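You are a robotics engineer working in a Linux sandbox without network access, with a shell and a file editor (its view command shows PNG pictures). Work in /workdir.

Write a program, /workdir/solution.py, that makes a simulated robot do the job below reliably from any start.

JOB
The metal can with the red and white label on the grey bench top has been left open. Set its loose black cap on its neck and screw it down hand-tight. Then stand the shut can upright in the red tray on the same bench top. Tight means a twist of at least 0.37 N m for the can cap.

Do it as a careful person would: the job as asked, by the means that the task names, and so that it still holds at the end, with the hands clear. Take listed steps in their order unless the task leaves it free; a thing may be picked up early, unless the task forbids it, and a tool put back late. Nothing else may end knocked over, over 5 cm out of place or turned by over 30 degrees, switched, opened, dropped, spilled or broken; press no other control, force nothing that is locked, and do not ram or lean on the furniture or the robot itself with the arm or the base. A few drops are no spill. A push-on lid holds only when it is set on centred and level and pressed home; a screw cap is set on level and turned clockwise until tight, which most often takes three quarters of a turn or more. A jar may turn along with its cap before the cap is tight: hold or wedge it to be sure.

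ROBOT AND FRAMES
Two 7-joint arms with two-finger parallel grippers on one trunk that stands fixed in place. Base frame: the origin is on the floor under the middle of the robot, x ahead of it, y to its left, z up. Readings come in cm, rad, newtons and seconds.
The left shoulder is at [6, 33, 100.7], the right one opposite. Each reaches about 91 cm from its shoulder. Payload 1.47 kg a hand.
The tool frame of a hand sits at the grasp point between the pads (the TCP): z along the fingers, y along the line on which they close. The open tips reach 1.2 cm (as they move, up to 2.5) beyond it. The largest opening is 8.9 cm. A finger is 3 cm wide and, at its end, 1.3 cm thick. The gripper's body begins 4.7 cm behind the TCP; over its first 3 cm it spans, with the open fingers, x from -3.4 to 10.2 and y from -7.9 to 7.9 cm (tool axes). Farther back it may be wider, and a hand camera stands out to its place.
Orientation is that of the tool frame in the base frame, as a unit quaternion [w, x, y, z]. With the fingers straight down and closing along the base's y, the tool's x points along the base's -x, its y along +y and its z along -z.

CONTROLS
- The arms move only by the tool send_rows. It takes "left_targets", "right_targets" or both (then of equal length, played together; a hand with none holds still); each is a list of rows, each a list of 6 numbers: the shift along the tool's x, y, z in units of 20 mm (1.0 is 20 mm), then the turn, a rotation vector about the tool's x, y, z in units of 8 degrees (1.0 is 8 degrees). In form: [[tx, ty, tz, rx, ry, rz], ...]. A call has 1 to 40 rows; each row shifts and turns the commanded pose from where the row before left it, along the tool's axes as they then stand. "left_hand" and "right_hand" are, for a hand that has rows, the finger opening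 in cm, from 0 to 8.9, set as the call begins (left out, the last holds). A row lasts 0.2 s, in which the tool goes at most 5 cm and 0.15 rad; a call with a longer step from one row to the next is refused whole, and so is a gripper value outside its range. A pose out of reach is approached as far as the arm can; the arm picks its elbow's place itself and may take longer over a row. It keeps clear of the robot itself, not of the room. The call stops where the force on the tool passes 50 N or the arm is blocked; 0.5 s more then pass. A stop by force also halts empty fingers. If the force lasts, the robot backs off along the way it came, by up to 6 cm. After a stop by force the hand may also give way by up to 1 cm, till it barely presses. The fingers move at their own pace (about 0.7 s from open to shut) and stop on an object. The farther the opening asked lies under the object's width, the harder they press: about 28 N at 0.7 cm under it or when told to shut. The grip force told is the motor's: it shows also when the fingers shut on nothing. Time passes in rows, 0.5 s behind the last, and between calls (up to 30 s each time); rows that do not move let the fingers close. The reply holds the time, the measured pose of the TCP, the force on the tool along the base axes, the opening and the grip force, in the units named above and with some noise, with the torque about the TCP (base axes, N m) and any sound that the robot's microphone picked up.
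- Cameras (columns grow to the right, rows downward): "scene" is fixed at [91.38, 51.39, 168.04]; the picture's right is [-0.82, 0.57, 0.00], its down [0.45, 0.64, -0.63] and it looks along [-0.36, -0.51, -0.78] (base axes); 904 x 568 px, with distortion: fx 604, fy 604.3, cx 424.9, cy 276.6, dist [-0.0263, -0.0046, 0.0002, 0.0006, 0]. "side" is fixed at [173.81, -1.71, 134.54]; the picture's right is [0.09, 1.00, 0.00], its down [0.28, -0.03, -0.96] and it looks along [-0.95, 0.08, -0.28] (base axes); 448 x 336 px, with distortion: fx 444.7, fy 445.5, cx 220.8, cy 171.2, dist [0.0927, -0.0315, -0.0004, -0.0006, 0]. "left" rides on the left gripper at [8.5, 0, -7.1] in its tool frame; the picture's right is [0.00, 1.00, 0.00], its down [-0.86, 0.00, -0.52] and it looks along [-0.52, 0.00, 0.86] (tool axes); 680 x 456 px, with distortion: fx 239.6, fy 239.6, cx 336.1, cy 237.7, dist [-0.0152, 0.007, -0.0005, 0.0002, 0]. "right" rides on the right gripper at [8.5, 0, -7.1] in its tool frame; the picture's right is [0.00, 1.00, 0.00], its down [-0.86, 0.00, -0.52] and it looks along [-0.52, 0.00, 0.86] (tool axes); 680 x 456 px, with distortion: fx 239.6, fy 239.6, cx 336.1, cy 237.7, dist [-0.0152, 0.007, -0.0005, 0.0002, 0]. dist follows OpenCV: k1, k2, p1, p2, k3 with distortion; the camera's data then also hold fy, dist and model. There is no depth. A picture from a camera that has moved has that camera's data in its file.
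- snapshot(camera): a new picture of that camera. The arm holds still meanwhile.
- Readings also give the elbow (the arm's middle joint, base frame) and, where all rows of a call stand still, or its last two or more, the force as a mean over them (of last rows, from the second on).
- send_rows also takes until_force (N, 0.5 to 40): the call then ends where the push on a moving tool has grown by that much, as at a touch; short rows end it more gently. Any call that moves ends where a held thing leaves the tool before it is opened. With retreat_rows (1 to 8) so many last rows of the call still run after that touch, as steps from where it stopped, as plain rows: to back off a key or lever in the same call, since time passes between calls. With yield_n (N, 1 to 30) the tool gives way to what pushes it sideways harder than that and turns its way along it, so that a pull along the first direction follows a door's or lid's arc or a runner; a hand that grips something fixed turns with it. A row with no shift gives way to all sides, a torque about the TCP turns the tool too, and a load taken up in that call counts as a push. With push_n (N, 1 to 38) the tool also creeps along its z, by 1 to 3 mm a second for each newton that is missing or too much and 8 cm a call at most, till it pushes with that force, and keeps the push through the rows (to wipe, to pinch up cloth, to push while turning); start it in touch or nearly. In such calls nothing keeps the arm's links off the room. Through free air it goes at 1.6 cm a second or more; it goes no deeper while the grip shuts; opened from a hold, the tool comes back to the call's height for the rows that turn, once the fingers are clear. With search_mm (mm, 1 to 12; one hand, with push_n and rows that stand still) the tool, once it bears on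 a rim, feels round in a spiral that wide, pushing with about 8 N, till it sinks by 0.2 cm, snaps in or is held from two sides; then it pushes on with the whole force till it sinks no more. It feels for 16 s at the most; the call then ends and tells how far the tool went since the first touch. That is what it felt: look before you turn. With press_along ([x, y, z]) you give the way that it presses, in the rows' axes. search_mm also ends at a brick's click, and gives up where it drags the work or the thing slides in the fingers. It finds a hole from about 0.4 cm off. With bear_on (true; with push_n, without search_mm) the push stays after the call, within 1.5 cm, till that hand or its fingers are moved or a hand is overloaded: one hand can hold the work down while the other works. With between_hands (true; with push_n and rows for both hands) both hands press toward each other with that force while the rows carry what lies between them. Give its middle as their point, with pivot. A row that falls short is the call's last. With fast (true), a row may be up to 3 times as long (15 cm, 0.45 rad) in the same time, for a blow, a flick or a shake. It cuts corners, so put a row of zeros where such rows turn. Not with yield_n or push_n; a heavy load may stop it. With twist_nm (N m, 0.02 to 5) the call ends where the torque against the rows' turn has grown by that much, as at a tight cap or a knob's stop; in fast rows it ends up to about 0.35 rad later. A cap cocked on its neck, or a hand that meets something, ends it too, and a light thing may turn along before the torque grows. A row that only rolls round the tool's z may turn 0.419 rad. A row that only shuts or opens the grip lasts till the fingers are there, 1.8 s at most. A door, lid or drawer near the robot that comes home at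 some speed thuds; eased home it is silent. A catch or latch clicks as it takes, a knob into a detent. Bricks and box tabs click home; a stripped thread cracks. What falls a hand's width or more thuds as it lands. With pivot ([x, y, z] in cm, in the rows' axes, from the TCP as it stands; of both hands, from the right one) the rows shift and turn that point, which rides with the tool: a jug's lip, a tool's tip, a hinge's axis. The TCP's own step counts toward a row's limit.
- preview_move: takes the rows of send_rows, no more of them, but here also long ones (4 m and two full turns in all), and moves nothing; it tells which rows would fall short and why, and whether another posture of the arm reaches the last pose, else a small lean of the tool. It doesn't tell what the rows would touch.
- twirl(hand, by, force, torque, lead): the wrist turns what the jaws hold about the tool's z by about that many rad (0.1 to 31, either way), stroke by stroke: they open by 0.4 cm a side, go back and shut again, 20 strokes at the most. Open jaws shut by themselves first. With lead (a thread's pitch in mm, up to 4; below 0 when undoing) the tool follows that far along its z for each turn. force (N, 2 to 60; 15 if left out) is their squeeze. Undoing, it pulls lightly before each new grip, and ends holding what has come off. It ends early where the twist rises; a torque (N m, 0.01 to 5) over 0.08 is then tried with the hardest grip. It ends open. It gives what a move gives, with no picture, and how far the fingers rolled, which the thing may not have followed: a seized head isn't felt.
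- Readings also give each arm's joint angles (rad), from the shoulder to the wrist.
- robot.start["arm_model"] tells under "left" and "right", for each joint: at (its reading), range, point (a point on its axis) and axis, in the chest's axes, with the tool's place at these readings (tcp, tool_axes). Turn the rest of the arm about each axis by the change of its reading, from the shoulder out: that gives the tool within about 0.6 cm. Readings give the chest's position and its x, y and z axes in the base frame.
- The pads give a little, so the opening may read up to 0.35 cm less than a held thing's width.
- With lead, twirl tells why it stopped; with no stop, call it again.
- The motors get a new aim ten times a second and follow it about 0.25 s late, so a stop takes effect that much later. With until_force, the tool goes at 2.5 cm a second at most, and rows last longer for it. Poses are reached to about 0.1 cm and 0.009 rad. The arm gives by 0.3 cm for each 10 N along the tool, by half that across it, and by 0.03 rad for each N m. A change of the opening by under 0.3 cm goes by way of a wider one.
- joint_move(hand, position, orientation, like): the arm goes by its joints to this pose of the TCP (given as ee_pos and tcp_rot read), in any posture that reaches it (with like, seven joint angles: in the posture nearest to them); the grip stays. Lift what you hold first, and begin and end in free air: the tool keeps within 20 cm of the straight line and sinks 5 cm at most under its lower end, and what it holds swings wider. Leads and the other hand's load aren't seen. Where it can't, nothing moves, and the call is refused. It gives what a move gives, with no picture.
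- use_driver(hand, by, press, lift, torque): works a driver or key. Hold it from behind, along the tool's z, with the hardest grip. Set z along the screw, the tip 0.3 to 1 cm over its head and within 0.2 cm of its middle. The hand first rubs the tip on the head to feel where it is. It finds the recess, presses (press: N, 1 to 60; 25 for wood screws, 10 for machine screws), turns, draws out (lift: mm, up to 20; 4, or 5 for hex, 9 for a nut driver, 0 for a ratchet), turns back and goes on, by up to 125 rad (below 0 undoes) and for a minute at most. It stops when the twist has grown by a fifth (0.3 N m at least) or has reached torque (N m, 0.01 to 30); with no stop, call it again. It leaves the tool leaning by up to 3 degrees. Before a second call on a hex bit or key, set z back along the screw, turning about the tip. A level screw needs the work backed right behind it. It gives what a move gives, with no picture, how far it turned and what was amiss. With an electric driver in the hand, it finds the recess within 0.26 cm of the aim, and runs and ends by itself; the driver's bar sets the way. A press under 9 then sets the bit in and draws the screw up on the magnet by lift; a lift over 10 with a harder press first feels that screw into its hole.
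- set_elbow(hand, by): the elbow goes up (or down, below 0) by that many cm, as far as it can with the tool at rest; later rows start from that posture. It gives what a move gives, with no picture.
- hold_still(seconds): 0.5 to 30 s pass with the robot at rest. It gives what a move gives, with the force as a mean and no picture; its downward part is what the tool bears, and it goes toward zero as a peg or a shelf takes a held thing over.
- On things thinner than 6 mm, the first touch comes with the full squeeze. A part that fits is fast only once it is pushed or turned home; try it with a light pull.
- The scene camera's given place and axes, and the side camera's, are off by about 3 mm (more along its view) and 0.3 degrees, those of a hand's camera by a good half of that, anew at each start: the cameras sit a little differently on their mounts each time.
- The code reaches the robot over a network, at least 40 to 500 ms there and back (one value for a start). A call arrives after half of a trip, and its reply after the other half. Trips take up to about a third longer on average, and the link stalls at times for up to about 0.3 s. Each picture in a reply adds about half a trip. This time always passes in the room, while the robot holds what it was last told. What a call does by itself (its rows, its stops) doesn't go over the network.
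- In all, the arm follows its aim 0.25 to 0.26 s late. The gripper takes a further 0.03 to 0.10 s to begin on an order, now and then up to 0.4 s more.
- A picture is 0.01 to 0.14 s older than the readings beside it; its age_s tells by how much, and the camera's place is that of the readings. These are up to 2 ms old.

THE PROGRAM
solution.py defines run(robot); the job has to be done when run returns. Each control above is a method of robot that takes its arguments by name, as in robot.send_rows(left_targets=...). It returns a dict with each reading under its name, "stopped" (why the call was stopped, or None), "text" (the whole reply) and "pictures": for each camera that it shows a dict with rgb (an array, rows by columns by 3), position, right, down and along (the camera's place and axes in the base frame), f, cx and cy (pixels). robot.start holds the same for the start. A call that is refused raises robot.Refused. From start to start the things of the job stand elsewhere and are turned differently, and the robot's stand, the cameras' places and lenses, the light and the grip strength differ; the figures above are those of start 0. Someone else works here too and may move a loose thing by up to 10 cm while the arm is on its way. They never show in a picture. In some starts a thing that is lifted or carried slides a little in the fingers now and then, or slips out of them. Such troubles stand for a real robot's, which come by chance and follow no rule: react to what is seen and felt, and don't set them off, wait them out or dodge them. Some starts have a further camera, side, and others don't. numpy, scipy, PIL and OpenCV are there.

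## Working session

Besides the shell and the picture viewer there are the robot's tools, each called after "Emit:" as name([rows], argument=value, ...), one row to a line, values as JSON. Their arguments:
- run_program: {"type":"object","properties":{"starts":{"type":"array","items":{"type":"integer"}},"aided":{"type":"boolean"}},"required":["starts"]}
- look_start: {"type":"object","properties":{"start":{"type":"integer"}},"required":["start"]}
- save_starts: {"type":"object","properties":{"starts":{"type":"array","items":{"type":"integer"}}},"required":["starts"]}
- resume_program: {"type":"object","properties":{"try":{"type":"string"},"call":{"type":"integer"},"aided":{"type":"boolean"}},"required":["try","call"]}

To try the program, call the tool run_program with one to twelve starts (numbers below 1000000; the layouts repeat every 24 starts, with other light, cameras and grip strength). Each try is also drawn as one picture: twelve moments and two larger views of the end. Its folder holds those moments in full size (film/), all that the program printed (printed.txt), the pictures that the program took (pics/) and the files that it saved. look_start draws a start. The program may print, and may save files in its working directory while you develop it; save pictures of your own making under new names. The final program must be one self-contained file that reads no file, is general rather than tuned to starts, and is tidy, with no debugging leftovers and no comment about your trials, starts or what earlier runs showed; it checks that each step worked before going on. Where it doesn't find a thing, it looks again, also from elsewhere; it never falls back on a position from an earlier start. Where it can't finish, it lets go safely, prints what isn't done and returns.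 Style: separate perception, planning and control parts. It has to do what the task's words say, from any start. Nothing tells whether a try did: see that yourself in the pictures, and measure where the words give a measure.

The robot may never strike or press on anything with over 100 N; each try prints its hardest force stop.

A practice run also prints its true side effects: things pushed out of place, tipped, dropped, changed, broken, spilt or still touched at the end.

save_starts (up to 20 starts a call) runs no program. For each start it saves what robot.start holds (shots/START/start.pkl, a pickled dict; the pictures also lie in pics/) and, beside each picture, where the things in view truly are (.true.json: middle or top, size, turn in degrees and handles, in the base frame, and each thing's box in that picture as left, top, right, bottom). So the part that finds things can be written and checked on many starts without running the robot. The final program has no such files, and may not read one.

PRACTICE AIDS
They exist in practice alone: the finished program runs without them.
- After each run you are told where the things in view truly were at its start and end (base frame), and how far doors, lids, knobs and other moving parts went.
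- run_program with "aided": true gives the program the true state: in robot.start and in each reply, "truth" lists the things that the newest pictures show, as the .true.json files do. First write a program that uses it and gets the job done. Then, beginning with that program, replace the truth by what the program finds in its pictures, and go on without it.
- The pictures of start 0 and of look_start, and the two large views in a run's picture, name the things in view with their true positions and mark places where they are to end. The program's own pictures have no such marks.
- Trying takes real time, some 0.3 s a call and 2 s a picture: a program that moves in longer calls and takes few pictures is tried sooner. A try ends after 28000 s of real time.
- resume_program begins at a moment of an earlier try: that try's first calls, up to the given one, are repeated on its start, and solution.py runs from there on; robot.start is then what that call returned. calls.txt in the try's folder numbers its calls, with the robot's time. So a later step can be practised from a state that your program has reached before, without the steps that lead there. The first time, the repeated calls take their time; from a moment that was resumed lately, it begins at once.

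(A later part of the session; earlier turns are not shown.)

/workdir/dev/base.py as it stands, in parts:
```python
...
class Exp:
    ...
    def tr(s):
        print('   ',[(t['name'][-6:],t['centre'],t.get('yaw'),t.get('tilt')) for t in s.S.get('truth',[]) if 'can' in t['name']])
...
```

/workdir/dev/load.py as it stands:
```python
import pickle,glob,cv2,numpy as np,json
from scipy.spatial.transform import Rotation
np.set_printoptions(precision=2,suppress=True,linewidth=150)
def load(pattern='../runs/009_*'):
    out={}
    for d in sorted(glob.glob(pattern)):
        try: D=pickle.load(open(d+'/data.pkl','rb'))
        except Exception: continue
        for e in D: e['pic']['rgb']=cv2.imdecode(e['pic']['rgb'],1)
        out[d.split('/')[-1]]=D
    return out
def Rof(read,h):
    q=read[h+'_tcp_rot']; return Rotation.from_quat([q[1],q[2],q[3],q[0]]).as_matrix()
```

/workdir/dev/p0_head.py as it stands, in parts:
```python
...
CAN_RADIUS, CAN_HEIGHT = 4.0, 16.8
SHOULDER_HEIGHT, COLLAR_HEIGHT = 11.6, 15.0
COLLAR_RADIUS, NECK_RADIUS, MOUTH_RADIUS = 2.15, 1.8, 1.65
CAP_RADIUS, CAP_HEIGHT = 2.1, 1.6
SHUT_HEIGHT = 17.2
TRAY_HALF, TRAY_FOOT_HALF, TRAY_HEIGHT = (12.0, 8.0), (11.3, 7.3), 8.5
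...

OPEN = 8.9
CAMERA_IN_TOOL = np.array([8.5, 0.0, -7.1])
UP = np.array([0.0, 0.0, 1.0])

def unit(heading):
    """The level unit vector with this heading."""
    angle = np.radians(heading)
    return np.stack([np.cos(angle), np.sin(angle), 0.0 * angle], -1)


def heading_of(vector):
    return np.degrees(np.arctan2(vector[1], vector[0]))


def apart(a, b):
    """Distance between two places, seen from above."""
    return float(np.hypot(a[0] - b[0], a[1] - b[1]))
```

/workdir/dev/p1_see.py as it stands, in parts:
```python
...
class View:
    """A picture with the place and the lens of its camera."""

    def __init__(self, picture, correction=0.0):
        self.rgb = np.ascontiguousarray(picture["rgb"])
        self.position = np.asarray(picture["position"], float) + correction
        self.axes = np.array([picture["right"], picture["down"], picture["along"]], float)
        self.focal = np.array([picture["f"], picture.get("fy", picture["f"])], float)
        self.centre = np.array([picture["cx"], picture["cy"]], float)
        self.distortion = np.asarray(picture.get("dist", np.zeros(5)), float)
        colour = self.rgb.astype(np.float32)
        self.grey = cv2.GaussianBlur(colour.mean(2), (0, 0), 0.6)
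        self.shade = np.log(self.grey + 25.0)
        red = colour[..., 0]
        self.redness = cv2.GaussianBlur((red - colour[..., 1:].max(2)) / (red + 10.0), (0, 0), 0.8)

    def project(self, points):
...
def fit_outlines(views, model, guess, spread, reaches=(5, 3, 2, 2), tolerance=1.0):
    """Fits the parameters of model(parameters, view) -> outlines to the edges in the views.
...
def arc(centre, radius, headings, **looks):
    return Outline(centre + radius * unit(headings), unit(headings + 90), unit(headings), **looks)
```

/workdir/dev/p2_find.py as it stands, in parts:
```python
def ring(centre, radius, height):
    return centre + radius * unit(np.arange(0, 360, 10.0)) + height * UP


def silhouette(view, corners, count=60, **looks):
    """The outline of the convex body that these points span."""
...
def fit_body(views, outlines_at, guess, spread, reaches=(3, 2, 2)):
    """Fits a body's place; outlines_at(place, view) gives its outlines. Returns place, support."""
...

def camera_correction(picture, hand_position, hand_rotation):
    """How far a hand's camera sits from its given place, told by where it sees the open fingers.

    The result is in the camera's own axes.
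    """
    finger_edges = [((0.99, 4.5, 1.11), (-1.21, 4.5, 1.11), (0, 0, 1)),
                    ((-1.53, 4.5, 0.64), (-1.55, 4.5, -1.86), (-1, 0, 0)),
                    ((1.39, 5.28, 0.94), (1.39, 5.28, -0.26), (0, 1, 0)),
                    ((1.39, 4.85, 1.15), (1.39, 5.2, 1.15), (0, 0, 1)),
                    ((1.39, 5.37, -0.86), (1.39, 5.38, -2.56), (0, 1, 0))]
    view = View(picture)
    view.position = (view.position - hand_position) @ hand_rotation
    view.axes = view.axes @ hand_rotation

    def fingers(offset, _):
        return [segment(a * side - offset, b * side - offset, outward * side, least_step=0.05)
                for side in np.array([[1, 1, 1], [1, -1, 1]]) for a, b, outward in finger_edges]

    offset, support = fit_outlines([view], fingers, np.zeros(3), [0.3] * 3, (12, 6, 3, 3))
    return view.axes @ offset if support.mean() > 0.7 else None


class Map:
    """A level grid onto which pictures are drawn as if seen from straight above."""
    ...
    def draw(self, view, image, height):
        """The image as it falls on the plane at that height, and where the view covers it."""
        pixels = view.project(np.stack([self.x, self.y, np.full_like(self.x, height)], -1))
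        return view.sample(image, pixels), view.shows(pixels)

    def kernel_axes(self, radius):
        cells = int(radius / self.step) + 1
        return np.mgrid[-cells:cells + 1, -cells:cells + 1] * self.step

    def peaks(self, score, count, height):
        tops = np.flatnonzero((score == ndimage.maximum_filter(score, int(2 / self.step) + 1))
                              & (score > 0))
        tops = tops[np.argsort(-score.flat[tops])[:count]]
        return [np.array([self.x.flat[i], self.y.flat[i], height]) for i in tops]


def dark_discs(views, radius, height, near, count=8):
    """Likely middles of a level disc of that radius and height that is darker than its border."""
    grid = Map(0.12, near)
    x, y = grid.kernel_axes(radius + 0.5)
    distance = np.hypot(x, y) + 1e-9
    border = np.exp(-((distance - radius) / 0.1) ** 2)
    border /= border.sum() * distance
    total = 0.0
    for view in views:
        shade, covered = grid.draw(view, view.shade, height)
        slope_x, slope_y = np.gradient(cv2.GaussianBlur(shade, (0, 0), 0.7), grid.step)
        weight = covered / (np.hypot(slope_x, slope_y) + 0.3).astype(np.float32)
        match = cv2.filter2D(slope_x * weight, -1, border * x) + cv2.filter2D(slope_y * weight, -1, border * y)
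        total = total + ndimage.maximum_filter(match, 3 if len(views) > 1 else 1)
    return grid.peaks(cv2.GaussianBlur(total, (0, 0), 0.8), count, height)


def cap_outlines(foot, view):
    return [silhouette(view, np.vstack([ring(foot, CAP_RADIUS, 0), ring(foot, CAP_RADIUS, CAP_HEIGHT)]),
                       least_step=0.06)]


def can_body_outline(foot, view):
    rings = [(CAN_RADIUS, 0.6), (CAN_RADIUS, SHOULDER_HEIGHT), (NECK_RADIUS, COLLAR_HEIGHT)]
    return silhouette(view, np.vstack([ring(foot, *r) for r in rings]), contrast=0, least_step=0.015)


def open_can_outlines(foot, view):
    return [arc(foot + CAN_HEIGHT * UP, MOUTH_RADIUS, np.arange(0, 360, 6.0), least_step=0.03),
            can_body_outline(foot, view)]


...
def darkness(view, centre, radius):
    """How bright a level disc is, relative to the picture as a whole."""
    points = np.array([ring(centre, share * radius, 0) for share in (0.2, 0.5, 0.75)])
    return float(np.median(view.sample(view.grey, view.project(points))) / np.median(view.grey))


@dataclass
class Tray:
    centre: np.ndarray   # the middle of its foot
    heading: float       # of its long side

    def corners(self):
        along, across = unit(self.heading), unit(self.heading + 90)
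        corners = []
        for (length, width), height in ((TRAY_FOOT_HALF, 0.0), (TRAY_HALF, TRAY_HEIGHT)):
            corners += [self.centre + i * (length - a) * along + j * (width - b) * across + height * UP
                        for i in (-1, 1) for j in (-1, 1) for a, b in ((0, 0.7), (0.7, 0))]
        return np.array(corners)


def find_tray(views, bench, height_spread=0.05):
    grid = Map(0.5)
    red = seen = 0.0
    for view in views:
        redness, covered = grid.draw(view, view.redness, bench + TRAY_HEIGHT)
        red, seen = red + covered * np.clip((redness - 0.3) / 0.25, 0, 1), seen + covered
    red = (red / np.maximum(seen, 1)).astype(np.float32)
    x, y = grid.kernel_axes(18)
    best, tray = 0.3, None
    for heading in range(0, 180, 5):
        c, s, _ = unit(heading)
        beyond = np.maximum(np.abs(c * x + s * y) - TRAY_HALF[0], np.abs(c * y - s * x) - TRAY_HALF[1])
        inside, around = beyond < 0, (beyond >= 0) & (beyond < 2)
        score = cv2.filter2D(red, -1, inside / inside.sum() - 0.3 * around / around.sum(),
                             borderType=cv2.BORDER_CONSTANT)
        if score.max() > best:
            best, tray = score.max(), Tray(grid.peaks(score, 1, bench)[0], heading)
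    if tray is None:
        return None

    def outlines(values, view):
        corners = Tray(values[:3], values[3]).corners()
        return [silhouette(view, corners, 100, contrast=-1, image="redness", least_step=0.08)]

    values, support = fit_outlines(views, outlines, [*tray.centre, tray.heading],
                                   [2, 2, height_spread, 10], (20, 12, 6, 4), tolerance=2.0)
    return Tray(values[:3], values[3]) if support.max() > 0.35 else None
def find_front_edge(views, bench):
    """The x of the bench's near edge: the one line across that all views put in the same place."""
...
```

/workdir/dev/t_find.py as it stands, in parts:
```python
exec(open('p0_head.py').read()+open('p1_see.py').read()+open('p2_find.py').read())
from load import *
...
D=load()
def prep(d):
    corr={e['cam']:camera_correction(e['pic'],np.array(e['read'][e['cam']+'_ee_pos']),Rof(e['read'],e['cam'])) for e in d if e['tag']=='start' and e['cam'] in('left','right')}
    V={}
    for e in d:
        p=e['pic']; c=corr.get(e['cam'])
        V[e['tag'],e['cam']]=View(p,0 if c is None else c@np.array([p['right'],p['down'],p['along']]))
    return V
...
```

View /workdir/pics/z.png

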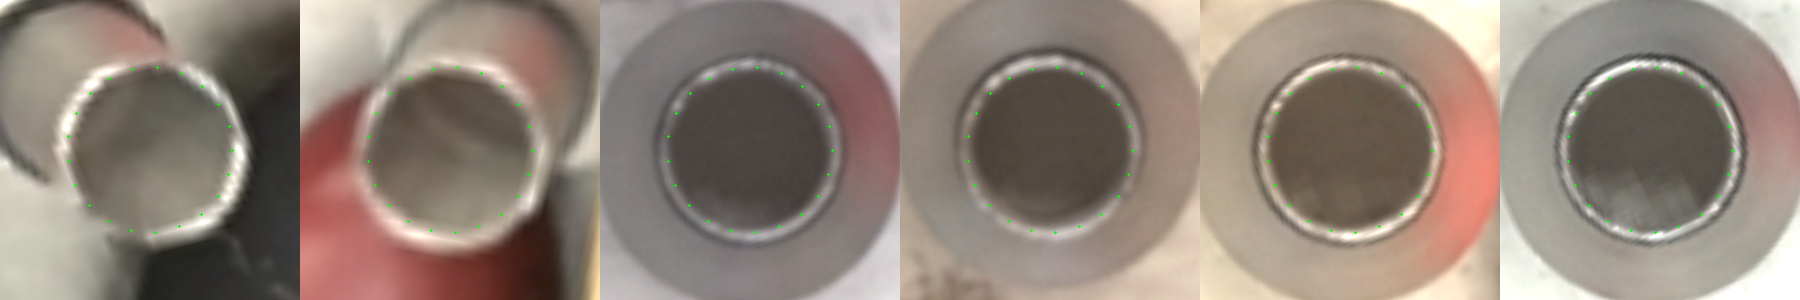

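```bash
cd /workdir/dev; python3 - <<'E'
s=open('p0_head.py').read()
s=s.replace("2.15, 1.8, 1.65","2.15, 1.83, 1.6")
open('p0_head.py','w').write(s)
s=open('p2_find.py').read()
a=s.index('def dark_discs'); b=s.index('def cap_outlines')
s=s[:a]+'''def dark_discs(view, radius, height, near, count=6):
    """Likely middles of a level disc of that radius and height that is darker than its border."""
    grid = Map(0.12, near)
    shade, covered = grid.draw(view, view.shade, height)
    slope_x, slope_y = np.gradient(shade, grid.step)
    weight = covered / (np.hypot(slope_x, slope_y) + 0.3).astype(np.float32)
    x, y = grid.kernel_axes(radius + 0.5)
    distance = np.hypot(x, y) + 1e-9
    border = np.exp(-((distance - radius + 0.05) / 0.1) ** 2)
    border /= border.sum() * distance
    match = cv2.filter2D(slope_x * weight, -1, border * x) + cv2.filter2D(slope_y * weight, -1, border * y)
    return grid.peaks(match, count, height)


'''+s[b:]
s=s.replace('''    return [arc(foot + CAN_HEIGHT * UP, MOUTH_RADIUS, np.arange(0, 360, 6.0), least_step=0.03),
            can_body_outline(foot, view)]''','''    top, all_round = foot + CAN_HEIGHT * UP, np.arange(0, 360, 6.0)
    return [arc(top, MOUTH_RADIUS, all_round, least_step=0.03),
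            arc(top, NECK_RADIUS + 0.04, all_round, contrast=-1),
            can_body_outline(foot, view)]''')
open('p2_find.py','w').write(s)
E
cat > t_find2.py <<'E'
from t_find import *
import sys
for name,fn,r,h in(('can',open_can_outlines,MOUTH_RADIUS,CAN_HEIGHT),('cap',cap_outlines,CAP_RADIUS,1.0))[:1]:
  for key in (('over','right'),('over','left'),('can','right')):
    for n,d in D.items():
        V=prep(d); T=d[-1]['truth']
        true=np.array(T['empty cement can']['centre'])-[0,0,8.4] if name=='can' else np.array(T['can cap']['centre'])-[0,0,.8]
        o=[];v=V[key]
        for c in dark_discs(v,r,80+h,None):
            p,s=fit_body([v],fn,c-h*UP,[1,1,.05])
            o.append((apart(p,true)<1,p-true,s.max(0),darkness(v,p+h*UP,r)))
        good=[i for i,x in enumerate(o) if x[0]]; bad=[x for x in o if not x[0]]
        b=max(bad,key=lambda x:x[2].mean())
        print(n[-2:],name,*key,good, *([o[good[0]][1][:2],o[good[0]][2],round(o[good[0]][3],2)] if good else []),'| worst',b[2],round(b[3],2))
E
time python3 t_find2.py
```

```text
25 can over right [0] [0.05 0.19] [0.95 0.48 0.92] 0.32 | worst [0.47 0.2  0.17] 0.47
26 can over right [0] [0.33 0.23] [1.   0.37 0.63] 0.4 | worst [0.57 0.33 0.25] 0.44
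27 can over right [1] [ 0.01 -0.01] [0.75 0.27 0.6 ] 0.46 | worst [0.73 0.   0.32] 0.6
28 can over right [0] [ 0.1  -0.06] [0.85 0.57 0.67] 0.49 | worst [0.63 0.02 0.3 ] 0.53
29 can over right [0] [0.25 0.04] [1.   0.45 0.75] 0.41 | worst [0.57 0.03 0.27] 0.81
31 can over right [0] [ 0.05 -0.05] [1.   0.38 0.68] 0.35 | worst [0.55 0.25 0.27] 0.49
33 can over right [0] [0.33 0.33] [0.72 0.43 0.67] 0.46 | worst [0.58 0.   0.23] 0.65
34 can over right [0] [0.11 0.02] [0.98 0.48 0.58] 0.45 | worst [0.6  0.02 0.38] 0.66
38 can over right [1] [ 0.08 -0.12] [0.95 0.8  0.65] 0.51 | worst [0.75 0.   0.33] 0.64
43 can over right [0] [0.01 0.11] [1.   0.48 0.68] 0.38 | worst [0.47 0.17 0.37] 0.83
46 can over right [0] [ 0.01 -0.05] [1.   0.58 0.68] 0.39 | worst [0.47 0.13 0.28] 0.86
47 can over right [0] [-0.05 -0.14] [1.   0.5  0.65] 0.4 | worst [0.43 0.15 0.27] 0.87
25 can over left [0] [ 0.07 -0.21] [1.   0.6  0.77] 0.48 | worst [0.57 0.18 0.43] 0.48
26 can over left [0] [ 0.4  -0.28] [1.   0.47 0.73] 0.41 | worst [0.55 0.08 0.3 ] 0.51
27 can over left [0] [0.02 0.28] [1.   0.78 0.7 ] 0.43 | worst [0.37 0.23 0.33] 0.08
28 can over left [1] [-0.25  0.27] [0.75 0.42 0.63] 0.48 | worst [0.55 0.   0.25] 0.09
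29 can over left [0] [ 0.22 -0.25] [1.   0.47 0.82] 0.43 | worst [0.62 0.08 0.37] 0.47
31 can over left [0] [-0.26  0.22] [1.   0.42 0.75] 0.43 | worst [0.55 0.22 0.27] 0.09
33 can over left [0] [ 0.31 -0.1 ] [1.   0.92 0.7 ] 0.47 | worst [0.43 0.2  0.32] 0.08
34 can over left [0] [-0.01 -0.16] [0.93 0.32 0.45] 0.48 | worst [0.45 0.15 0.25] 0.1
38 can over left [1] [-0.23  0.28] [0.92 0.95 0.63] 0.5 | worst [0.65 0.18 0.3 ] 0.25
43 can over left [0] [ 0.41 -0.31] [1.   0.43 0.62] 0.43 | worst [0.42 0.13 0.38] 0.29
46 can over left [0] [0.03 0.36] [1.   0.47 0.67] 0.48 | worst [0.43 0.3  0.33] 0.65
47 can over left [0] [0.08 0.19] [1.   0.5  0.65] 0.42 | worst [0.6  0.03 0.17] 0.05
25 can can right [0] [0.08 0.18] [1.   0.87 0.73] 0.29 | worst [0.47 0.1  0.18] 0.32
26 can can right [0] [0.13 0.19] [1.  0.7 1. ] 0.4 | worst [0.47 0.15 0.17] 0.43
27 can can right [0] [-0.   -0.09] [1.   0.98 0.98] 0.35 | worst [0.5  0.02 0.27] 0.41
28 can can right [0] [ 0.06 -0.13] [1.   0.92 0.58] 0.43 | worst [0.53 0.   0.38] 0.12
29 can can right [0] [0.18 0.05] [1.   0.72 1.  ] 0.41 | worst [0.27 0.07 0.3 ] 0.2
31 can can right [0] [-0.01 -0.09] [1.   0.85 1.  ] 0.37 | worst [0.52 0.   0.18] 0.31
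33 can can right [0] [0.19 0.11] [1.   0.93 0.92] 0.43 | worst [0.28 0.13 0.18] 0.19
34 can can right [0] [ 0.07 -0.05] [0.73 0.73 0.83] 0.48 | worst [0.42 0.27 0.17] 0.83
38 can can right [0] [ 0.03 -0.07] [0.72 0.7  0.68] 0.44 | worst [0.47 0.08 0.37] 0.38
43 can can right [0] [-0.03  0.14] [0.77 0.78 0.83] 0.43 | worst [0.45 0.02 0.2 ] 0.35
46 can can right [0] [-0.05 -0.11] [1.   0.68 0.97] 0.41 | worst [0.55 0.08 0.2 ] 0.26
47 can can right [0] [-0.08 -0.15] [1.   0.9  0.98] 0.42 | worst [0.55 0.   0.25] 0.34
real	0m23.655s
user	0m22.702s
sys	0m1.255s
```

```bash
cd /workdir/dev; python3 - <<'E'
from load import *
P=pickle.load(open('../runs/005_start0/pics.pkl','rb'))
M=np.array([[0,1,0],[-.8559,0,-.5171],[-.5171,0,.8559]])
def intool(p,tcp):
    A=np.array([p['right'],p['down'],p['along']]); R=A.T@M
    return R.T@(p['position']-np.array(tcp))
for k,t in (('over',(60.02,-18.01,116.03)),('neck',(78.25,-5.36,97.13)),('cap',(69.02,-19.84,89.52)),('capheld',(71.88,-20.06,85.45)),('l10',(55.9,-2.83,88.5)),('lheld',(64.87,-6.98,86.75))): print(k,intool(P[k],t))
for i in (0,1,2,9):
    s=pickle.load(open(f'../shots/{i}/start.pkl','rb'))
    for h in ('right','left'): print(i,h,intool(s['pictures'][h],s[h+'_ee_pos']),s[h+'_tcp_rot'],s['pictures'][h]['right'])
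E
```

```text
over [ 8.45  0.02 -7.07]
neck [ 8.48  0.17 -7.07]
cap [ 8.43  0.02 -7.16]
capheld [ 8.46  0.03 -7.13]
l10 [ 8.54 -0.07 -7.17]
lheld [ 8.55 -0.02 -7.15]
0 right [ 8.55 -0.04 -7.09] [0.0, 0.0, 1.0, 0.0] [ 0.  1. -0.]
0 left [ 8.58  0.04 -7.12] [0.0, 0.0, 1.0, 0.0] [ 0.  1. -0.]
1 right [ 8.55  0.07 -7.12] [0.0, 0.0, 1.0, 0.0] [0. 1. 0.]
1 left [ 8.41  0.06 -7.09] [0.0, 0.0, 1.0, 0.001] [0. 1. 0.]
2 right [ 8.45  0.08 -7.14] [0.0, 0.0, 1.0, 0.0] [-0.  1. -0.]
2 left [ 8.38 -0.08 -7.09] [0.0, 0.0, 1.0, 0.0] [-0.  1. -0.]
9 right [ 8.58 -0.07 -7.1 ] [0.0, 0.0, 1.0, 0.0] [ 0.  1. -0.]
9 left [ 8.56  0.09 -7.1 ] [0.0, 0.0, 1.0, 0.0] [ 0.  1. -0.]
```

```bash
cd /workdir/dev; cat > t_k.py <<'E'
from t_find import *
M=np.array([[0,1,0],[-.8559,0,-.5171],[-.5171,0,.8559]])
for n,d in D.items():
    T=d[-1]['truth']; cap=np.array(T['can cap']['centre'])-[0,0,.8]; can=np.array(T['empty cement can']['centre'])-[0,0,8.4]
    e=[e for e in d if e['tag']=='start' and e['cam']=='right'][0]; p=e['pic']
    A=np.array([p['right'],p['down'],p['along']]); R=A.T@M
    tcp=p['position']-R@CAMERA_IN_TOOL
    c=camera_correction(p,tcp,R)
    o=[]
    for tag,fn,true in (('mid',cap_outlines,cap),('can',open_can_outlines,can)):
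        q=[x for x in d if x['tag']==tag][0]['pic']
        v=View(q,c@np.array([q['right'],q['down'],q['along']]))
        o.append((fit_body([v],fn,true,[1,1,.02],(5,3,2,2))[0]-true)[:2])
    print(n,'reading - camera-derived',np.array(e['read']['right_ee_pos'])-tcp,'left',np.array(e['read']['left_ee_pos'])-[x for x in d if x['cam']=='left'][0]['pic']['position']+R@CAMERA_IN_TOOL,'errors',*o)
E
python3 t_k.py
```

```text
009_start25 reading - camera-derived [-0.06 -0.07  0.02] left [-0.06  0.06 -0.01] errors [-0.02  0.14] [0.06 0.1 ]
009_start26 reading - camera-derived [-0.08 -0.06 -0.03] left [-0.11  0.1  -0.02] errors [0.17 0.09] [0.08 0.1 ]
009_start27 reading - camera-derived [ 0.07  0.04 -0.01] left [ 0.08 -0.07 -0.01] errors [-0.03 -0.04] [ 0.02 -0.03]
009_start28 reading - camera-derived [-0.01  0.07 -0.01] left [0.11 0.03 0.  ] errors [-0.08 -0.05] [ 0.03 -0.06]
009_start29 reading - camera-derived [-0.09  0.   -0.02] left [-0.03  0.12 -0.02] errors [0.15 0.01] [0.1  0.02]
009_start31 reading - camera-derived [ 0.05  0.07 -0.02] left [ 0.07 -0.04 -0.  ] errors [0.06 0.04] [-0.   -0.02]
009_start33 reading - camera-derived [-0.07 -0.06 -0.04] left [-0.08  0.07 -0.05] errors [0.16 0.12] [0.14 0.02]
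009_start34 reading - camera-derived [-0.08  0.02  0.  ] left [0.03 0.13 0.02] errors [0.01 0.01] [ 0.   -0.05]
009_start38 reading - camera-derived [ 0.04  0.03 -0.02] left [ 0.08 -0.08 -0.  ] errors [ 0.04 -0.08] [ 0.03 -0.03]
009_start43 reading - camera-derived [-0.02 -0.07 -0.01] left [-0.11  0.04  0.01] errors [-0.02  0.01] [-0.03  0.07]
009_start46 reading - camera-derived [ 0.06  0.06 -0.03] left [ 0.09 -0.07 -0.01] errors [-0.02  0.01] [-0.03 -0.04]
009_start47 reading - camera-derived [ 0.09  0.07 -0.03] left [ 0.06 -0.1  -0.04] errors [-0.11 -0.01] [-0.04 -0.07]
```

```bash
cd /workdir/dev; python3 - <<'E'
s=open('p0_head.py').read()
s=s.replace('''OPEN = 8.9
CAMERA_IN_TOOL = np.array([8.5, 0.0, -7.1])
''','''OPEN, HALF_OPEN = 8.9, 6.2          # finger openings
TIP_REACH, PAD_HALF_WIDTH = 2.35, 1.5   # of a finger that is shut on the cap or the neck
TIGHT_TORQUE, AIMED_TORQUE = 0.37, 0.6  # N m

''')
open('p0_head.py','w').write(s)
s=open('p1_see.py').read()
s=s.replace('''    def __init__(self, picture, correction=0.0):''','''    def __init__(self, picture, position=None, axes=None):''')
s=s.replace('''        self.position = np.asarray(picture["position"], float) + correction
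        self.axes = np.array([picture["right"], picture["down"], picture["along"]], float)
''','''        self.position = np.asarray(picture["position"] if position is None else position, float)
        self.axes = np.array([picture[k] for k in ("right", "down", "along")] if axes is None else axes)
''')
open('p1_see.py','w').write(s)
s=open('p2_find.py').read()
a=s.index('def camera_correction'); b=s.index('    finger_edges')
s=s[:a]+'''def camera_mount(picture, hand_position, hand_rotation):
    """A hand camera's place and axes in the tool frame, set right by where it sees the open fingers."""
'''+s[b:]
s=s.replace("    return view.axes @ offset if support.mean() > 0.7 else None","    return view.position + offset * (support.mean() > 0.7), view.axes")
a=s.index('@dataclass\nclass Tray')
s=s[:a]+'''@dataclass
class Looks:
    """How a thing is recognised: by a dark disc near its top, then by its outlines."""
    disc_radius: float
    disc_height: float
    outlines: object
    least_support: float


LOOSE_CAP = Looks(CAP_RADIUS, 1.0, cap_outlines, 0.65)
OPEN_CAN = Looks(MOUTH_RADIUS, CAN_HEIGHT, open_can_outlines, 0.5)
SHUT_CAN = Looks(CAP_RADIUS, SHUT_HEIGHT - 0.6, shut_can_outlines, 0.55)


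def hidden_by_can(view, can, place):
    corners = np.vstack([ring(can, CAN_RADIUS, 0), ring(can, CAN_RADIUS, SHOULDER_HEIGHT),
                         ring(can, CAP_RADIUS, SHUT_HEIGHT)])
    hull = cv2.convexHull(view.project(corners).astype(np.float32))
    return cv2.pointPolygonTest(hull, tuple(view.project(place)), False) > 0


def find_thing(views, looks, floor, near=None, not_behind=None):
    """The middle of the thing's foot, which stands at the height floor, or None."""
    finds = []
    for view in views:
        for disc in dark_discs(view, looks.disc_radius, floor + looks.disc_height, near):
            foot, support = fit_body([view], looks.outlines, disc - looks.disc_height * UP, [1, 1, 0.01])
            disc = foot + looks.disc_height * UP
            if (support.mean() > looks.least_support and darkness(view, disc, looks.disc_radius) < 0.8
                    and not (not_behind is not None and hidden_by_can(view, not_behind, disc))):
                finds.append((foot, support.mean(), view))

    def backing(find):
        return find[1] + sum(max([support for foot, support, seen_in in finds
                                  if seen_in is view and apart(foot, find[0]) < 1.5], default=0.0)
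                             for view in views)

    return max(finds, key=backing)[0] if finds else None


def refine_can_from_side(view, guess):
    """The can's place as seen from beside it, or None if it isn't near the guess."""
    def outlines(foot, _):
        neck = np.vstack([ring(foot, NECK_RADIUS, h) for h in (COLLAR_HEIGHT + 0.2, CAN_HEIGHT)])
        return [can_body_outline(foot, view), silhouette(view, neck, 30, contrast=0)]

    foot, support = fit_body([view], outlines, guess, [0.3, 0.3, 0.1], (8, 5, 3, 2))
    return foot if support.mean() > 0.45 else None


def find_held_cap(view, expected):
    """The middle of the held cap's lower rim, in the tool frame (in which view is), or None."""
    spread = np.arange(-48, 49, 4.0)

    def outlines(rim, _):
        return [arc(rim, CAP_RADIUS, spread, least_step=0.04),
                arc(rim - CAP_HEIGHT * UP, CAP_RADIUS, spread + 180, least_step=0.04)]

    rim, support = fit_outlines([view], outlines, expected, [0.5, 0.05, 0.5], (14, 8, 4, 2))
    return (rim, support[0])


'''+s[a:]
open('p2_find.py','w').write(s)
E
cat > p3_plan.py <<'E'
# ------------------------------------------------------------------------------------- planning

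@dataclass
class Scene:
    """What is on the bench. Places are those of the things' feet."""
    bench: float
    edge: float
    tray: Tray
    can: np.ndarray
    cap: np.ndarray = None   # None once it is on the can


def hand_rotation(heading, lean):
    """Fingers down (lean 0) to level (lean 90) toward heading, the camera on the outer side."""
    return Rotation.from_euler("ZYZ", [heading, 180 - lean, 180], degrees=True).as_matrix()


class Reach:
    """How far one arm can stretch, from the lengths of its links."""

    def __init__(self, start, side):
        model = start["arm_model"][side]
        points, tcp = np.array(model["point"]), np.array(model["tcp"])
        fingers = np.array(model["tool_axes"])[2]
        self.shoulder = points[0] @ np.array(start["chest axes"]) + start["chest position"]
        self.length = np.linalg.norm(points[3] - points[1]) + np.linalg.norm(points[5] - points[3])
        self.hand_length = (tcp - points[5]) @ fingers
        self.wrist_offset = np.linalg.norm(np.cross(tcp - points[5], fingers))

    def heading_to(self, place):
        return heading_of(place - self.shoulder)

    def spare(self, position, fingers=-UP):
        """The stretch that is left with the TCP there and the fingers in that direction."""
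        back = self.shoulder - position + self.hand_length * fingers
        across = np.linalg.norm(np.cross(back, fingers)) - self.wrist_offset
        return self.length - np.hypot(back @ fingers, across)


@dataclass
class Block:
    """An obstacle that rises from the bench; its plan is a rectangle, grown by a radius."""
    centre: np.ndarray
    height: float
    radius: float = 0.0
    half: tuple = (0.0, 0.0)
    heading: float = 0.0

    def distance(self, points):
        offset = points - self.centre
        plan = np.abs(offset @ np.array([unit(self.heading), unit(self.heading + 90)]).T) - self.half
        beside = np.linalg.norm(np.maximum(plan, 0), axis=-1) + np.minimum(plan.max(-1), 0)
        return np.maximum(beside - self.radius, offset[..., 2] - self.height)


def can_blocks(can):
    return [Block(can, 13.0, CAN_RADIUS), Block(can, 14.5, 3.1), Block(can, SHUT_HEIGHT, COLLAR_RADIUS)]


def cap_blocks(cap):
    return [] if cap is None else [Block(cap, CAP_HEIGHT, CAP_RADIUS)]


def tray_blocks(tray):
    return [Block(tray.centre, TRAY_HEIGHT, half=TRAY_HALF, heading=tray.heading)]


def holding_hand_blocks(can, heading):
    return [Block(can - back * unit(heading), height, half=half, heading=heading)
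            for back, height, half in ((0.0, 9.0, (1.6, 5.6)), (5.5, 10.0, (3.0, 7.9)),
                                       (17.0, 18.0, (12.5, 5.3)))]


def hand_points(opening):
    """Points that fill the gripper, in the tool frame."""
    inner, knuckle = opening / 2, min(7.9, opening / 2 + 4.1)
    boxes = [((-1.6, 1.6), (inner, inner + 1.3), (-3.0, 1.5)),   # finger
             ((-1.6, 1.6), (inner, knuckle), (-8.0, -3.0)),      # its linkage
             ((-3.7, 3.7), (0.0, 5.3), (-15.0, -4.7)),           # body
             ((-6.5, -3.7), (0.0, 2.2), (-12.5, -7.7)),          # box on the body
             ((3.7, 10.2), (0.0, 2.3), (-12.0, -4.7)),           # camera
             ((-4.5, 4.5), (0.0, 5.0), (-28.0, -15.0))]          # wrist
    half = np.vstack([np.stack(np.meshgrid(*[np.linspace(a, b, int((b - a) / 2.5) + 2) for a, b in box]),
                               -1).reshape(-1, 3) for box in boxes])
    return np.vstack([half, half * [1, -1, 1]])


HAND_POINTS = {opening: hand_points(opening) for opening in (OPEN, HALF_OPEN)}


def gap(points, blocks):
    return min((float(block.distance(points).min()) for block in blocks), default=np.inf)


def hand_gap(positions, rotation, opening, blocks):
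    return gap(np.array(positions)[:, None] + HAND_POINTS[opening] @ rotation.T, blocks)


@dataclass
class Grasp:
    side: str
    heading: float
    lean: float
    offset: np.ndarray   # from the thing's foot to the TCP
    room: float = 0.0    # between the hand and what stands nearby

    @property
    def rotation(self):
        return hand_rotation(self.heading, self.lean)

    def position(self, foot, back=0.0):
        return foot + self.offset - back * self.rotation[:, 2]


def pinch(side, heading, lean, lowest):
    """A grasp from above in which the fingers' lowest corners come down to that height."""
    sine, cosine = np.sin(np.radians(lean)), np.cos(np.radians(lean))
    height = lowest + TIP_REACH * cosine + PAD_HALF_WIDTH * sine
    return Grasp(side, heading, lean, height * UP - 0.9 * sine * unit(heading))


class Planner:
    """Chooses grasps, places and ways."""

    LEAST_ROOM, AMPLE_ROOM, LEAST_SPARE = 1.2, 3.5, 1.0
    HOLD_HEIGHT, HOLD_LEAN, HOLD_APPROACH = 7.0, 83.0, 10.0
    CAP_CARRY_HEIGHT = 20.8   # of the TCP over the bench, on the way to the neck

    def __init__(self, start):
        self.reach = {side: Reach(start, side) for side in ("left", "right")}

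    def neck_grasp(self, sides, can, goal, lift):
        """The most upright grasp of the can's top with which a hand can lift it and take it to goal."""
        for least_spare in (2.0, 0.3):
            for lean in range(25, 76, 5):
                for side in sides:
                    reach = self.reach[side]
                    farther = max(can, goal, key=lambda place: apart(place, reach.shoulder))
                    grasp = pinch(side, reach.heading_to(farther), lean, COLLAR_HEIGHT + 0.1)
                    if min(reach.spare(grasp.position(place) + lift * UP, grasp.rotation[:, 2])
                           for place in (can, goal)) > least_spare:
                        return grasp
        return None

    def hold_grasp(self, scene, can, cap):
        """The left hand's grasp of the can's body from the side, or None."""
        blocks = tray_blocks(scene.tray) + cap_blocks(cap)
        reach, grasps = self.reach["left"], []
        for heading in range(-45, 1, 5):
            grasp = Grasp("left", heading, self.HOLD_LEAN, self.HOLD_HEIGHT * UP)
            way = [grasp.position(can, share * self.HOLD_APPROACH) for share in (0.0, 0.5, 1.0)]
            wrist = grasp.position(can, reach.hand_length)
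            if reach.spare(way[0], grasp.rotation[:, 2]) > self.LEAST_SPARE and wrist[0] < scene.edge - 8:
                grasp.room = min(hand_gap(way, grasp.rotation, OPEN, blocks), self.AMPLE_ROOM)
                grasps.append(grasp)
        best = max(grasps, key=lambda g: g.room - 0.02 * abs(g.heading + 25), default=None)
        return best if best and best.room > self.LEAST_ROOM else None

    def over_cap(self, cap):
        """The place nearest to straight above the cap at which the upright right hand clears the can."""
        reach, position = self.reach["right"], cap + self.CAP_CARRY_HEIGHT * UP
        while reach.spare(position) < self.LEAST_SPARE:
            position = position - 0.25 * unit(reach.heading_to(cap))
        return position

    def upright_cap_grasp(self, cap, blocks):
        """The right hand's grasp of the cap from straight above, or None."""
        reach, grasps = self.reach["right"], []
        if reach.spare(cap + 6 * UP) < self.LEAST_SPARE:
            return None
        for turn in range(-135, 136, 15):
            grasp = pinch("right", reach.heading_to(cap) + turn, 0, 0.1)
            way = np.linspace(grasp.position(cap), self.over_cap(cap), 3)
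            grasp.room = min(hand_gap(way, grasp.rotation, HALF_OPEN, blocks), self.AMPLE_ROOM)
            grasps.append((grasp.room - 0.003 * abs(turn), grasp))
        best = max(grasps, key=lambda scored: scored[0])[1]
        return best if best.room > self.LEAST_ROOM else None

    def shifting_cap_grasp(self, scene, goal):
        """A grasp, leaning if need be, with which a hand can take the cap to goal, or None."""
        blocks, grasps = tray_blocks(scene.tray) + can_blocks(scene.can), []
        for side, reach in self.reach.items():
            for lean in (0, 15, 25, 35, 45):
                for turn in range(-135, 136, 15) if lean == 0 else range(-60, 61, 15):
                    grasp = pinch(side, reach.heading_to(scene.cap) + turn, lean, 0.15)
                    way = [*np.linspace(grasp.position(scene.cap), grasp.position(goal), 4),
                           grasp.position(scene.cap, 6), grasp.position(goal, 6)]
                    if min(reach.spare(p + 2 * UP, grasp.rotation[:, 2]) for p in way) > self.LEAST_SPARE:
                        grasp.room = min(hand_gap(way, grasp.rotation, HALF_OPEN, blocks), self.AMPLE_ROOM)
                        grasps.append((grasp.room - 0.003 * abs(turn) - 0.03 * lean, grasp))
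        best = max(grasps, key=lambda scored: scored[0], default=(0, None))[1]
        return best if best and best.room > 0.7 * self.LEAST_ROOM else None

    def work_room(self, scene, can, cap):
        """The least room that the hands have if the can is shut at this place; None if it can't be."""
        if self.reach["right"].spare(can + self.CAP_CARRY_HEIGHT * UP) < self.LEAST_SPARE:
            return None
        if cap is not None and apart(can, cap) < 10:
            return None
        hold = self.hold_grasp(scene, can, cap)
        if hold is None or cap is None:
            return hold and hold.room
        blocks = tray_blocks(scene.tray) + can_blocks(can) + holding_hand_blocks(can, hold.heading)
        pick = self.upright_cap_grasp(cap, blocks)
        return pick and min(pick.room, hold.room)

    def work_place(self, scene, cap):
        """The best place for shutting the can with the cap lying there, or None."""
        best, best_score = None, -np.inf
        for depth in np.arange(CAN_RADIUS + 1, CAN_RADIUS + 8):
            for y in np.arange(-30.0, 10.0):
                place = np.array([scene.edge + depth, y, scene.bench])
                spare = self.reach["right"].spare(place + self.CAP_CARRY_HEIGHT * UP)
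                score = 0.6 * min(depth, 8.0) + 0.5 * min(spare, 2.0) - 0.04 * apart(place, scene.can)
                if (score + self.AMPLE_ROOM < best_score or spare < self.LEAST_SPARE + 0.4
                        or gap(place, tray_blocks(scene.tray)) < CAN_RADIUS + 3):
                    continue
                room = self.work_room(scene, place, cap)
                if room and room > self.LEAST_ROOM + 0.5 and score + room > best_score:
                    best, best_score = place, score + room
        return best

    def parking_places(self, scene, work_place):
        """Places for the cap beside the work place, the nearest to the cap first."""
        places = [np.array([scene.edge + depth, work_place[1] - aside, scene.bench])
                  for depth in (6.0, 8.0, 10.0) for aside in (16.0, 19.0, 22.0)]
        places = [place for place in places if self.reach["right"].spare(place + 6 * UP) > 2.0
                  and self.work_room(scene, work_place, place)]
        return sorted(places, key=lambda place: apart(place, scene.cap) - 1.5 * place[0])

    def free_place_for_can(self, scene):
        """A place near the can that leaves room round the cap, or None."""
        places = [scene.can + distance * unit(heading)
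                  for distance in (4, 8, 12) for heading in range(0, 360, 20)]
        places = [place for place in places
                  if scene.edge + CAN_RADIUS + 2 < place[0] < max(scene.can[0], scene.edge + 20)
                  and gap(place, tray_blocks(scene.tray)) > CAN_RADIUS + 2]
        return max(places, key=lambda place: min(apart(place, scene.cap), 18.0)
                   - 0.1 * apart(place, scene.can), default=None)

    @staticmethod
    def low_way(scene, goal):
        """Stops by which the can gets to goal just over the bench and clear of things, or None."""
        blocks = tray_blocks(scene.tray) + cap_blocks(scene.cap)
        needed = min(CAN_RADIUS + 1.5, gap(scene.can, blocks) - 0.05, gap(goal, blocks) - 0.05)
        middle = (scene.can + goal) / 2
        corners = [middle + distance * unit(heading)
                   for distance in range(2, 17, 2) for heading in range(0, 360, 15)]
        corners = [corner for corner in corners
                   if scene.edge + CAN_RADIUS + 1 < corner[0] < max(scene.can[0], scene.edge + 22)]
        corners.sort(key=lambda corner: apart(corner, scene.can) + apart(corner, goal))
        for way in [[goal]] + [[corner, goal] for corner in corners]:
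            legs = zip([scene.can] + way, way)
            if all(gap(np.linspace(a, b, 30), blocks) > needed for a, b in legs):
                return way
        return None

    def beside_tray(self, scene):
        """The last place on the way to the tray at which the can is still clear of it."""
        place = scene.can
        for step in np.linspace(scene.can, scene.tray.centre, 80):
            if gap(step, tray_blocks(scene.tray)) < CAN_RADIUS + 2.5:
                break
            place = step
        return place


def in_tray(tray, can):
    return tray_blocks(tray)[0].distance(can * [1, 1, 0]) < -(CAN_RADIUS - 1.0)


E
cat > t_plan.py <<'E'
exec(open('p0_head.py').read()+open('p1_see.py').read()+open('p2_find.py').read()+open('p3_plan.py').read())
from load import *
import time
for i in range(24):
    s=pickle.load(open(f'../shots/{i}/start.pkl','rb'))
    th={t['name']:t for f in glob.glob(f'../shots/{i}/pics/*.true.json') for t in json.load(open(f))['things']}
    V=[View(p) for p in s['pictures'].values()]
    can=np.array(th['empty cement can']['centre'][:2]+[80.]); tr=th['red parts tray']
    cap=find_thing(V,LOOSE_CAP,80,near=np.array([72,-20]),not_behind=can); edge=find_front_edge(V,80)
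    if cap is None: print(i,'no cap'); continue
    sc=Scene(80,round(edge/5)*5,Tray(np.array(tr['centre'][:2]+[80.]),tr['yaw']),can,cap)
    P=Planner(s); t0=time.time()
    here=P.work_room(sc,can,cap); w=P.work_place(sc,cap)
    o=f'{i} edge {edge} can {can[:2]} cap {cap[:2].round()} here {here} '
    if w is None:
        w=P.work_place(sc,None); pk=P.parking_places(sc,w); g=P.shifting_cap_grasp(sc,pk[0])
        o+=f'PARK {pk[0][:2]} {g and (g.side,round(g.heading),g.lean,round(g.room,1))} '; sc.cap=cap=pk[0]; w=P.work_place(sc,cap)
    g=P.neck_grasp(('right','left'),can,w,1); g2=P.neck_grasp(('left',),w,sc.tray.centre,10)
    print(o,'work',w[:2],round(P.work_room(sc,w,cap),1),'hold',P.hold_grasp(sc,w,cap).heading,g.side,g.lean,g2.lean,len(P.low_way(sc,w) or []),round(time.time()-t0,1))
E
python3 t_plan.py
```

```text
0 edge 59.75 can [78.3 -5.5] cap [ 71. -20.] here None  work [66. -7.] 3.4 hold -25 right 25 25 1 1.6
1 edge 47.75 can [ 58.4 -11.5] cap [ 67. -26.] here 3.5  work [ 58. -12.] 3.5 hold -25 right 25 25 1 4.4
2 edge 60.0 can [75.6 -1.4] cap [ 72. -25.] here None  work [ 68. -11.] 3.5 hold -25 right 25 30 1 2.1
3 edge 55.0 can [77.1  9.1] cap [ 67. -15.] here None  work [63.  0.] 3.5 hold -25 left 25 25 1 2.5
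4 edge 59.0 can [88.1 -1.5] cap [ 72. -15.] here None  work [ 65. -30.] 3.0 hold -25 right 60 55 2 2.9
5 edge 55.0 can [71.9  2.2] cap [ 67. -20.] here None  work [64. -3.] 3.5 hold -25 right 25 25 1 3.2
6 edge 55.0 can [81.4 -7.7] cap [ 67. -20.] here None  work [65. -5.] 3.5 hold -25 right 30 25 1 2.7
7 edge 60.0 can [73.7 -5.6] cap [ 71. -25.] here None  work [ 68. -11.] 3.5 hold -25 right 25 30 1 2.5
8 edge 59.5 can [79.3 -1.1] cap [ 72. -20.] here None  work [66. -7.] 3.5 hold -25 right 30 25 1 2.3
9 edge 59.5 can [ 82.6 -13.9] cap [ 72. -20.] here None  work [66. -7.] 3.5 hold -25 right 30 25 1 2.1
10 edge 54.5 can [ 73.4 -10.2] cap [ 67. -20.] here None PARK [ 65. -31.] ('right', 12, 45, 3.5)  work [ 64. -15.] 3.4 hold -5 right 25 30 1 7.5
11 edge 60.0 can [ 70.3 -10.2] cap [ 72. -25.] here None  work [ 68. -11.] 3.5 hold -25 right 25 30 1 2.5
12 edge 60.0 can [83.6 -0.6] cap [ 72. -15.] here None  work [ 65. -30.] 3.3 hold -25 right 45 55 2 4.3
13 edge 60.5 can [66.8  3. ] cap [ 72. -20.] here None  work [66. -7.] 3.5 hold -25 right 25 25 1 1.9
14 edge 54.5 can [79.8  9.1] cap [ 67. -15.] here None  work [63. -1.] 3.4 hold -25 left 25 25 1 3.5
15 edge 59.75 can [81.8 -9.2] cap [ 72. -15.] here None  work [ 66. -30.] 2.3 hold -25 right 30 60 2 3.8
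16 edge 59.75 can [76.7 -3.3] cap [ 72. -15.] here None  work [ 65. -30.] 3.1 hold -25 right 25 55 0 4.2
17 edge 54.75 can [78.4 -8.7] cap [ 67. -19.] here None  work [64. -3.] 3.5 hold -5 right 25 25 1 4.2
18 edge 60.0 can [77.5 -6.4] cap [ 72. -20.] here None  work [66. -7.] 3.5 hold -25 right 25 25 1 1.8
19 edge 59.5 can [73.2 -9.8] cap [ 72. -20.] here None  work [ 65. -10.] 1.7 hold -15 right 25 25 1 1.4
20 edge 55.0 can [80.6  3.9] cap [ 67. -25.] here None  work [65. -5.] 3.5 hold -25 left 30 25 1 5.9
21 edge 59.5 can [83.6 -5.4] cap [ 72. -20.] here None  work [66. -7.] 3.5 hold -25 right 40 25 1 2.4
22 edge 65.25 can [78.1 -7.9] cap [ 77. -25.] here None PARK [ 75. -42.] ('right', 7, 15, 3.5)  work [ 71. -26.] 3.5 hold -25 right 25 65 1 2.2
23 edge 59.5 can [ 79.  -12.1] cap [ 72. -25.] here None  work [ 67. -10.] 2.5 hold 0 right 25 25 1 1.8
```

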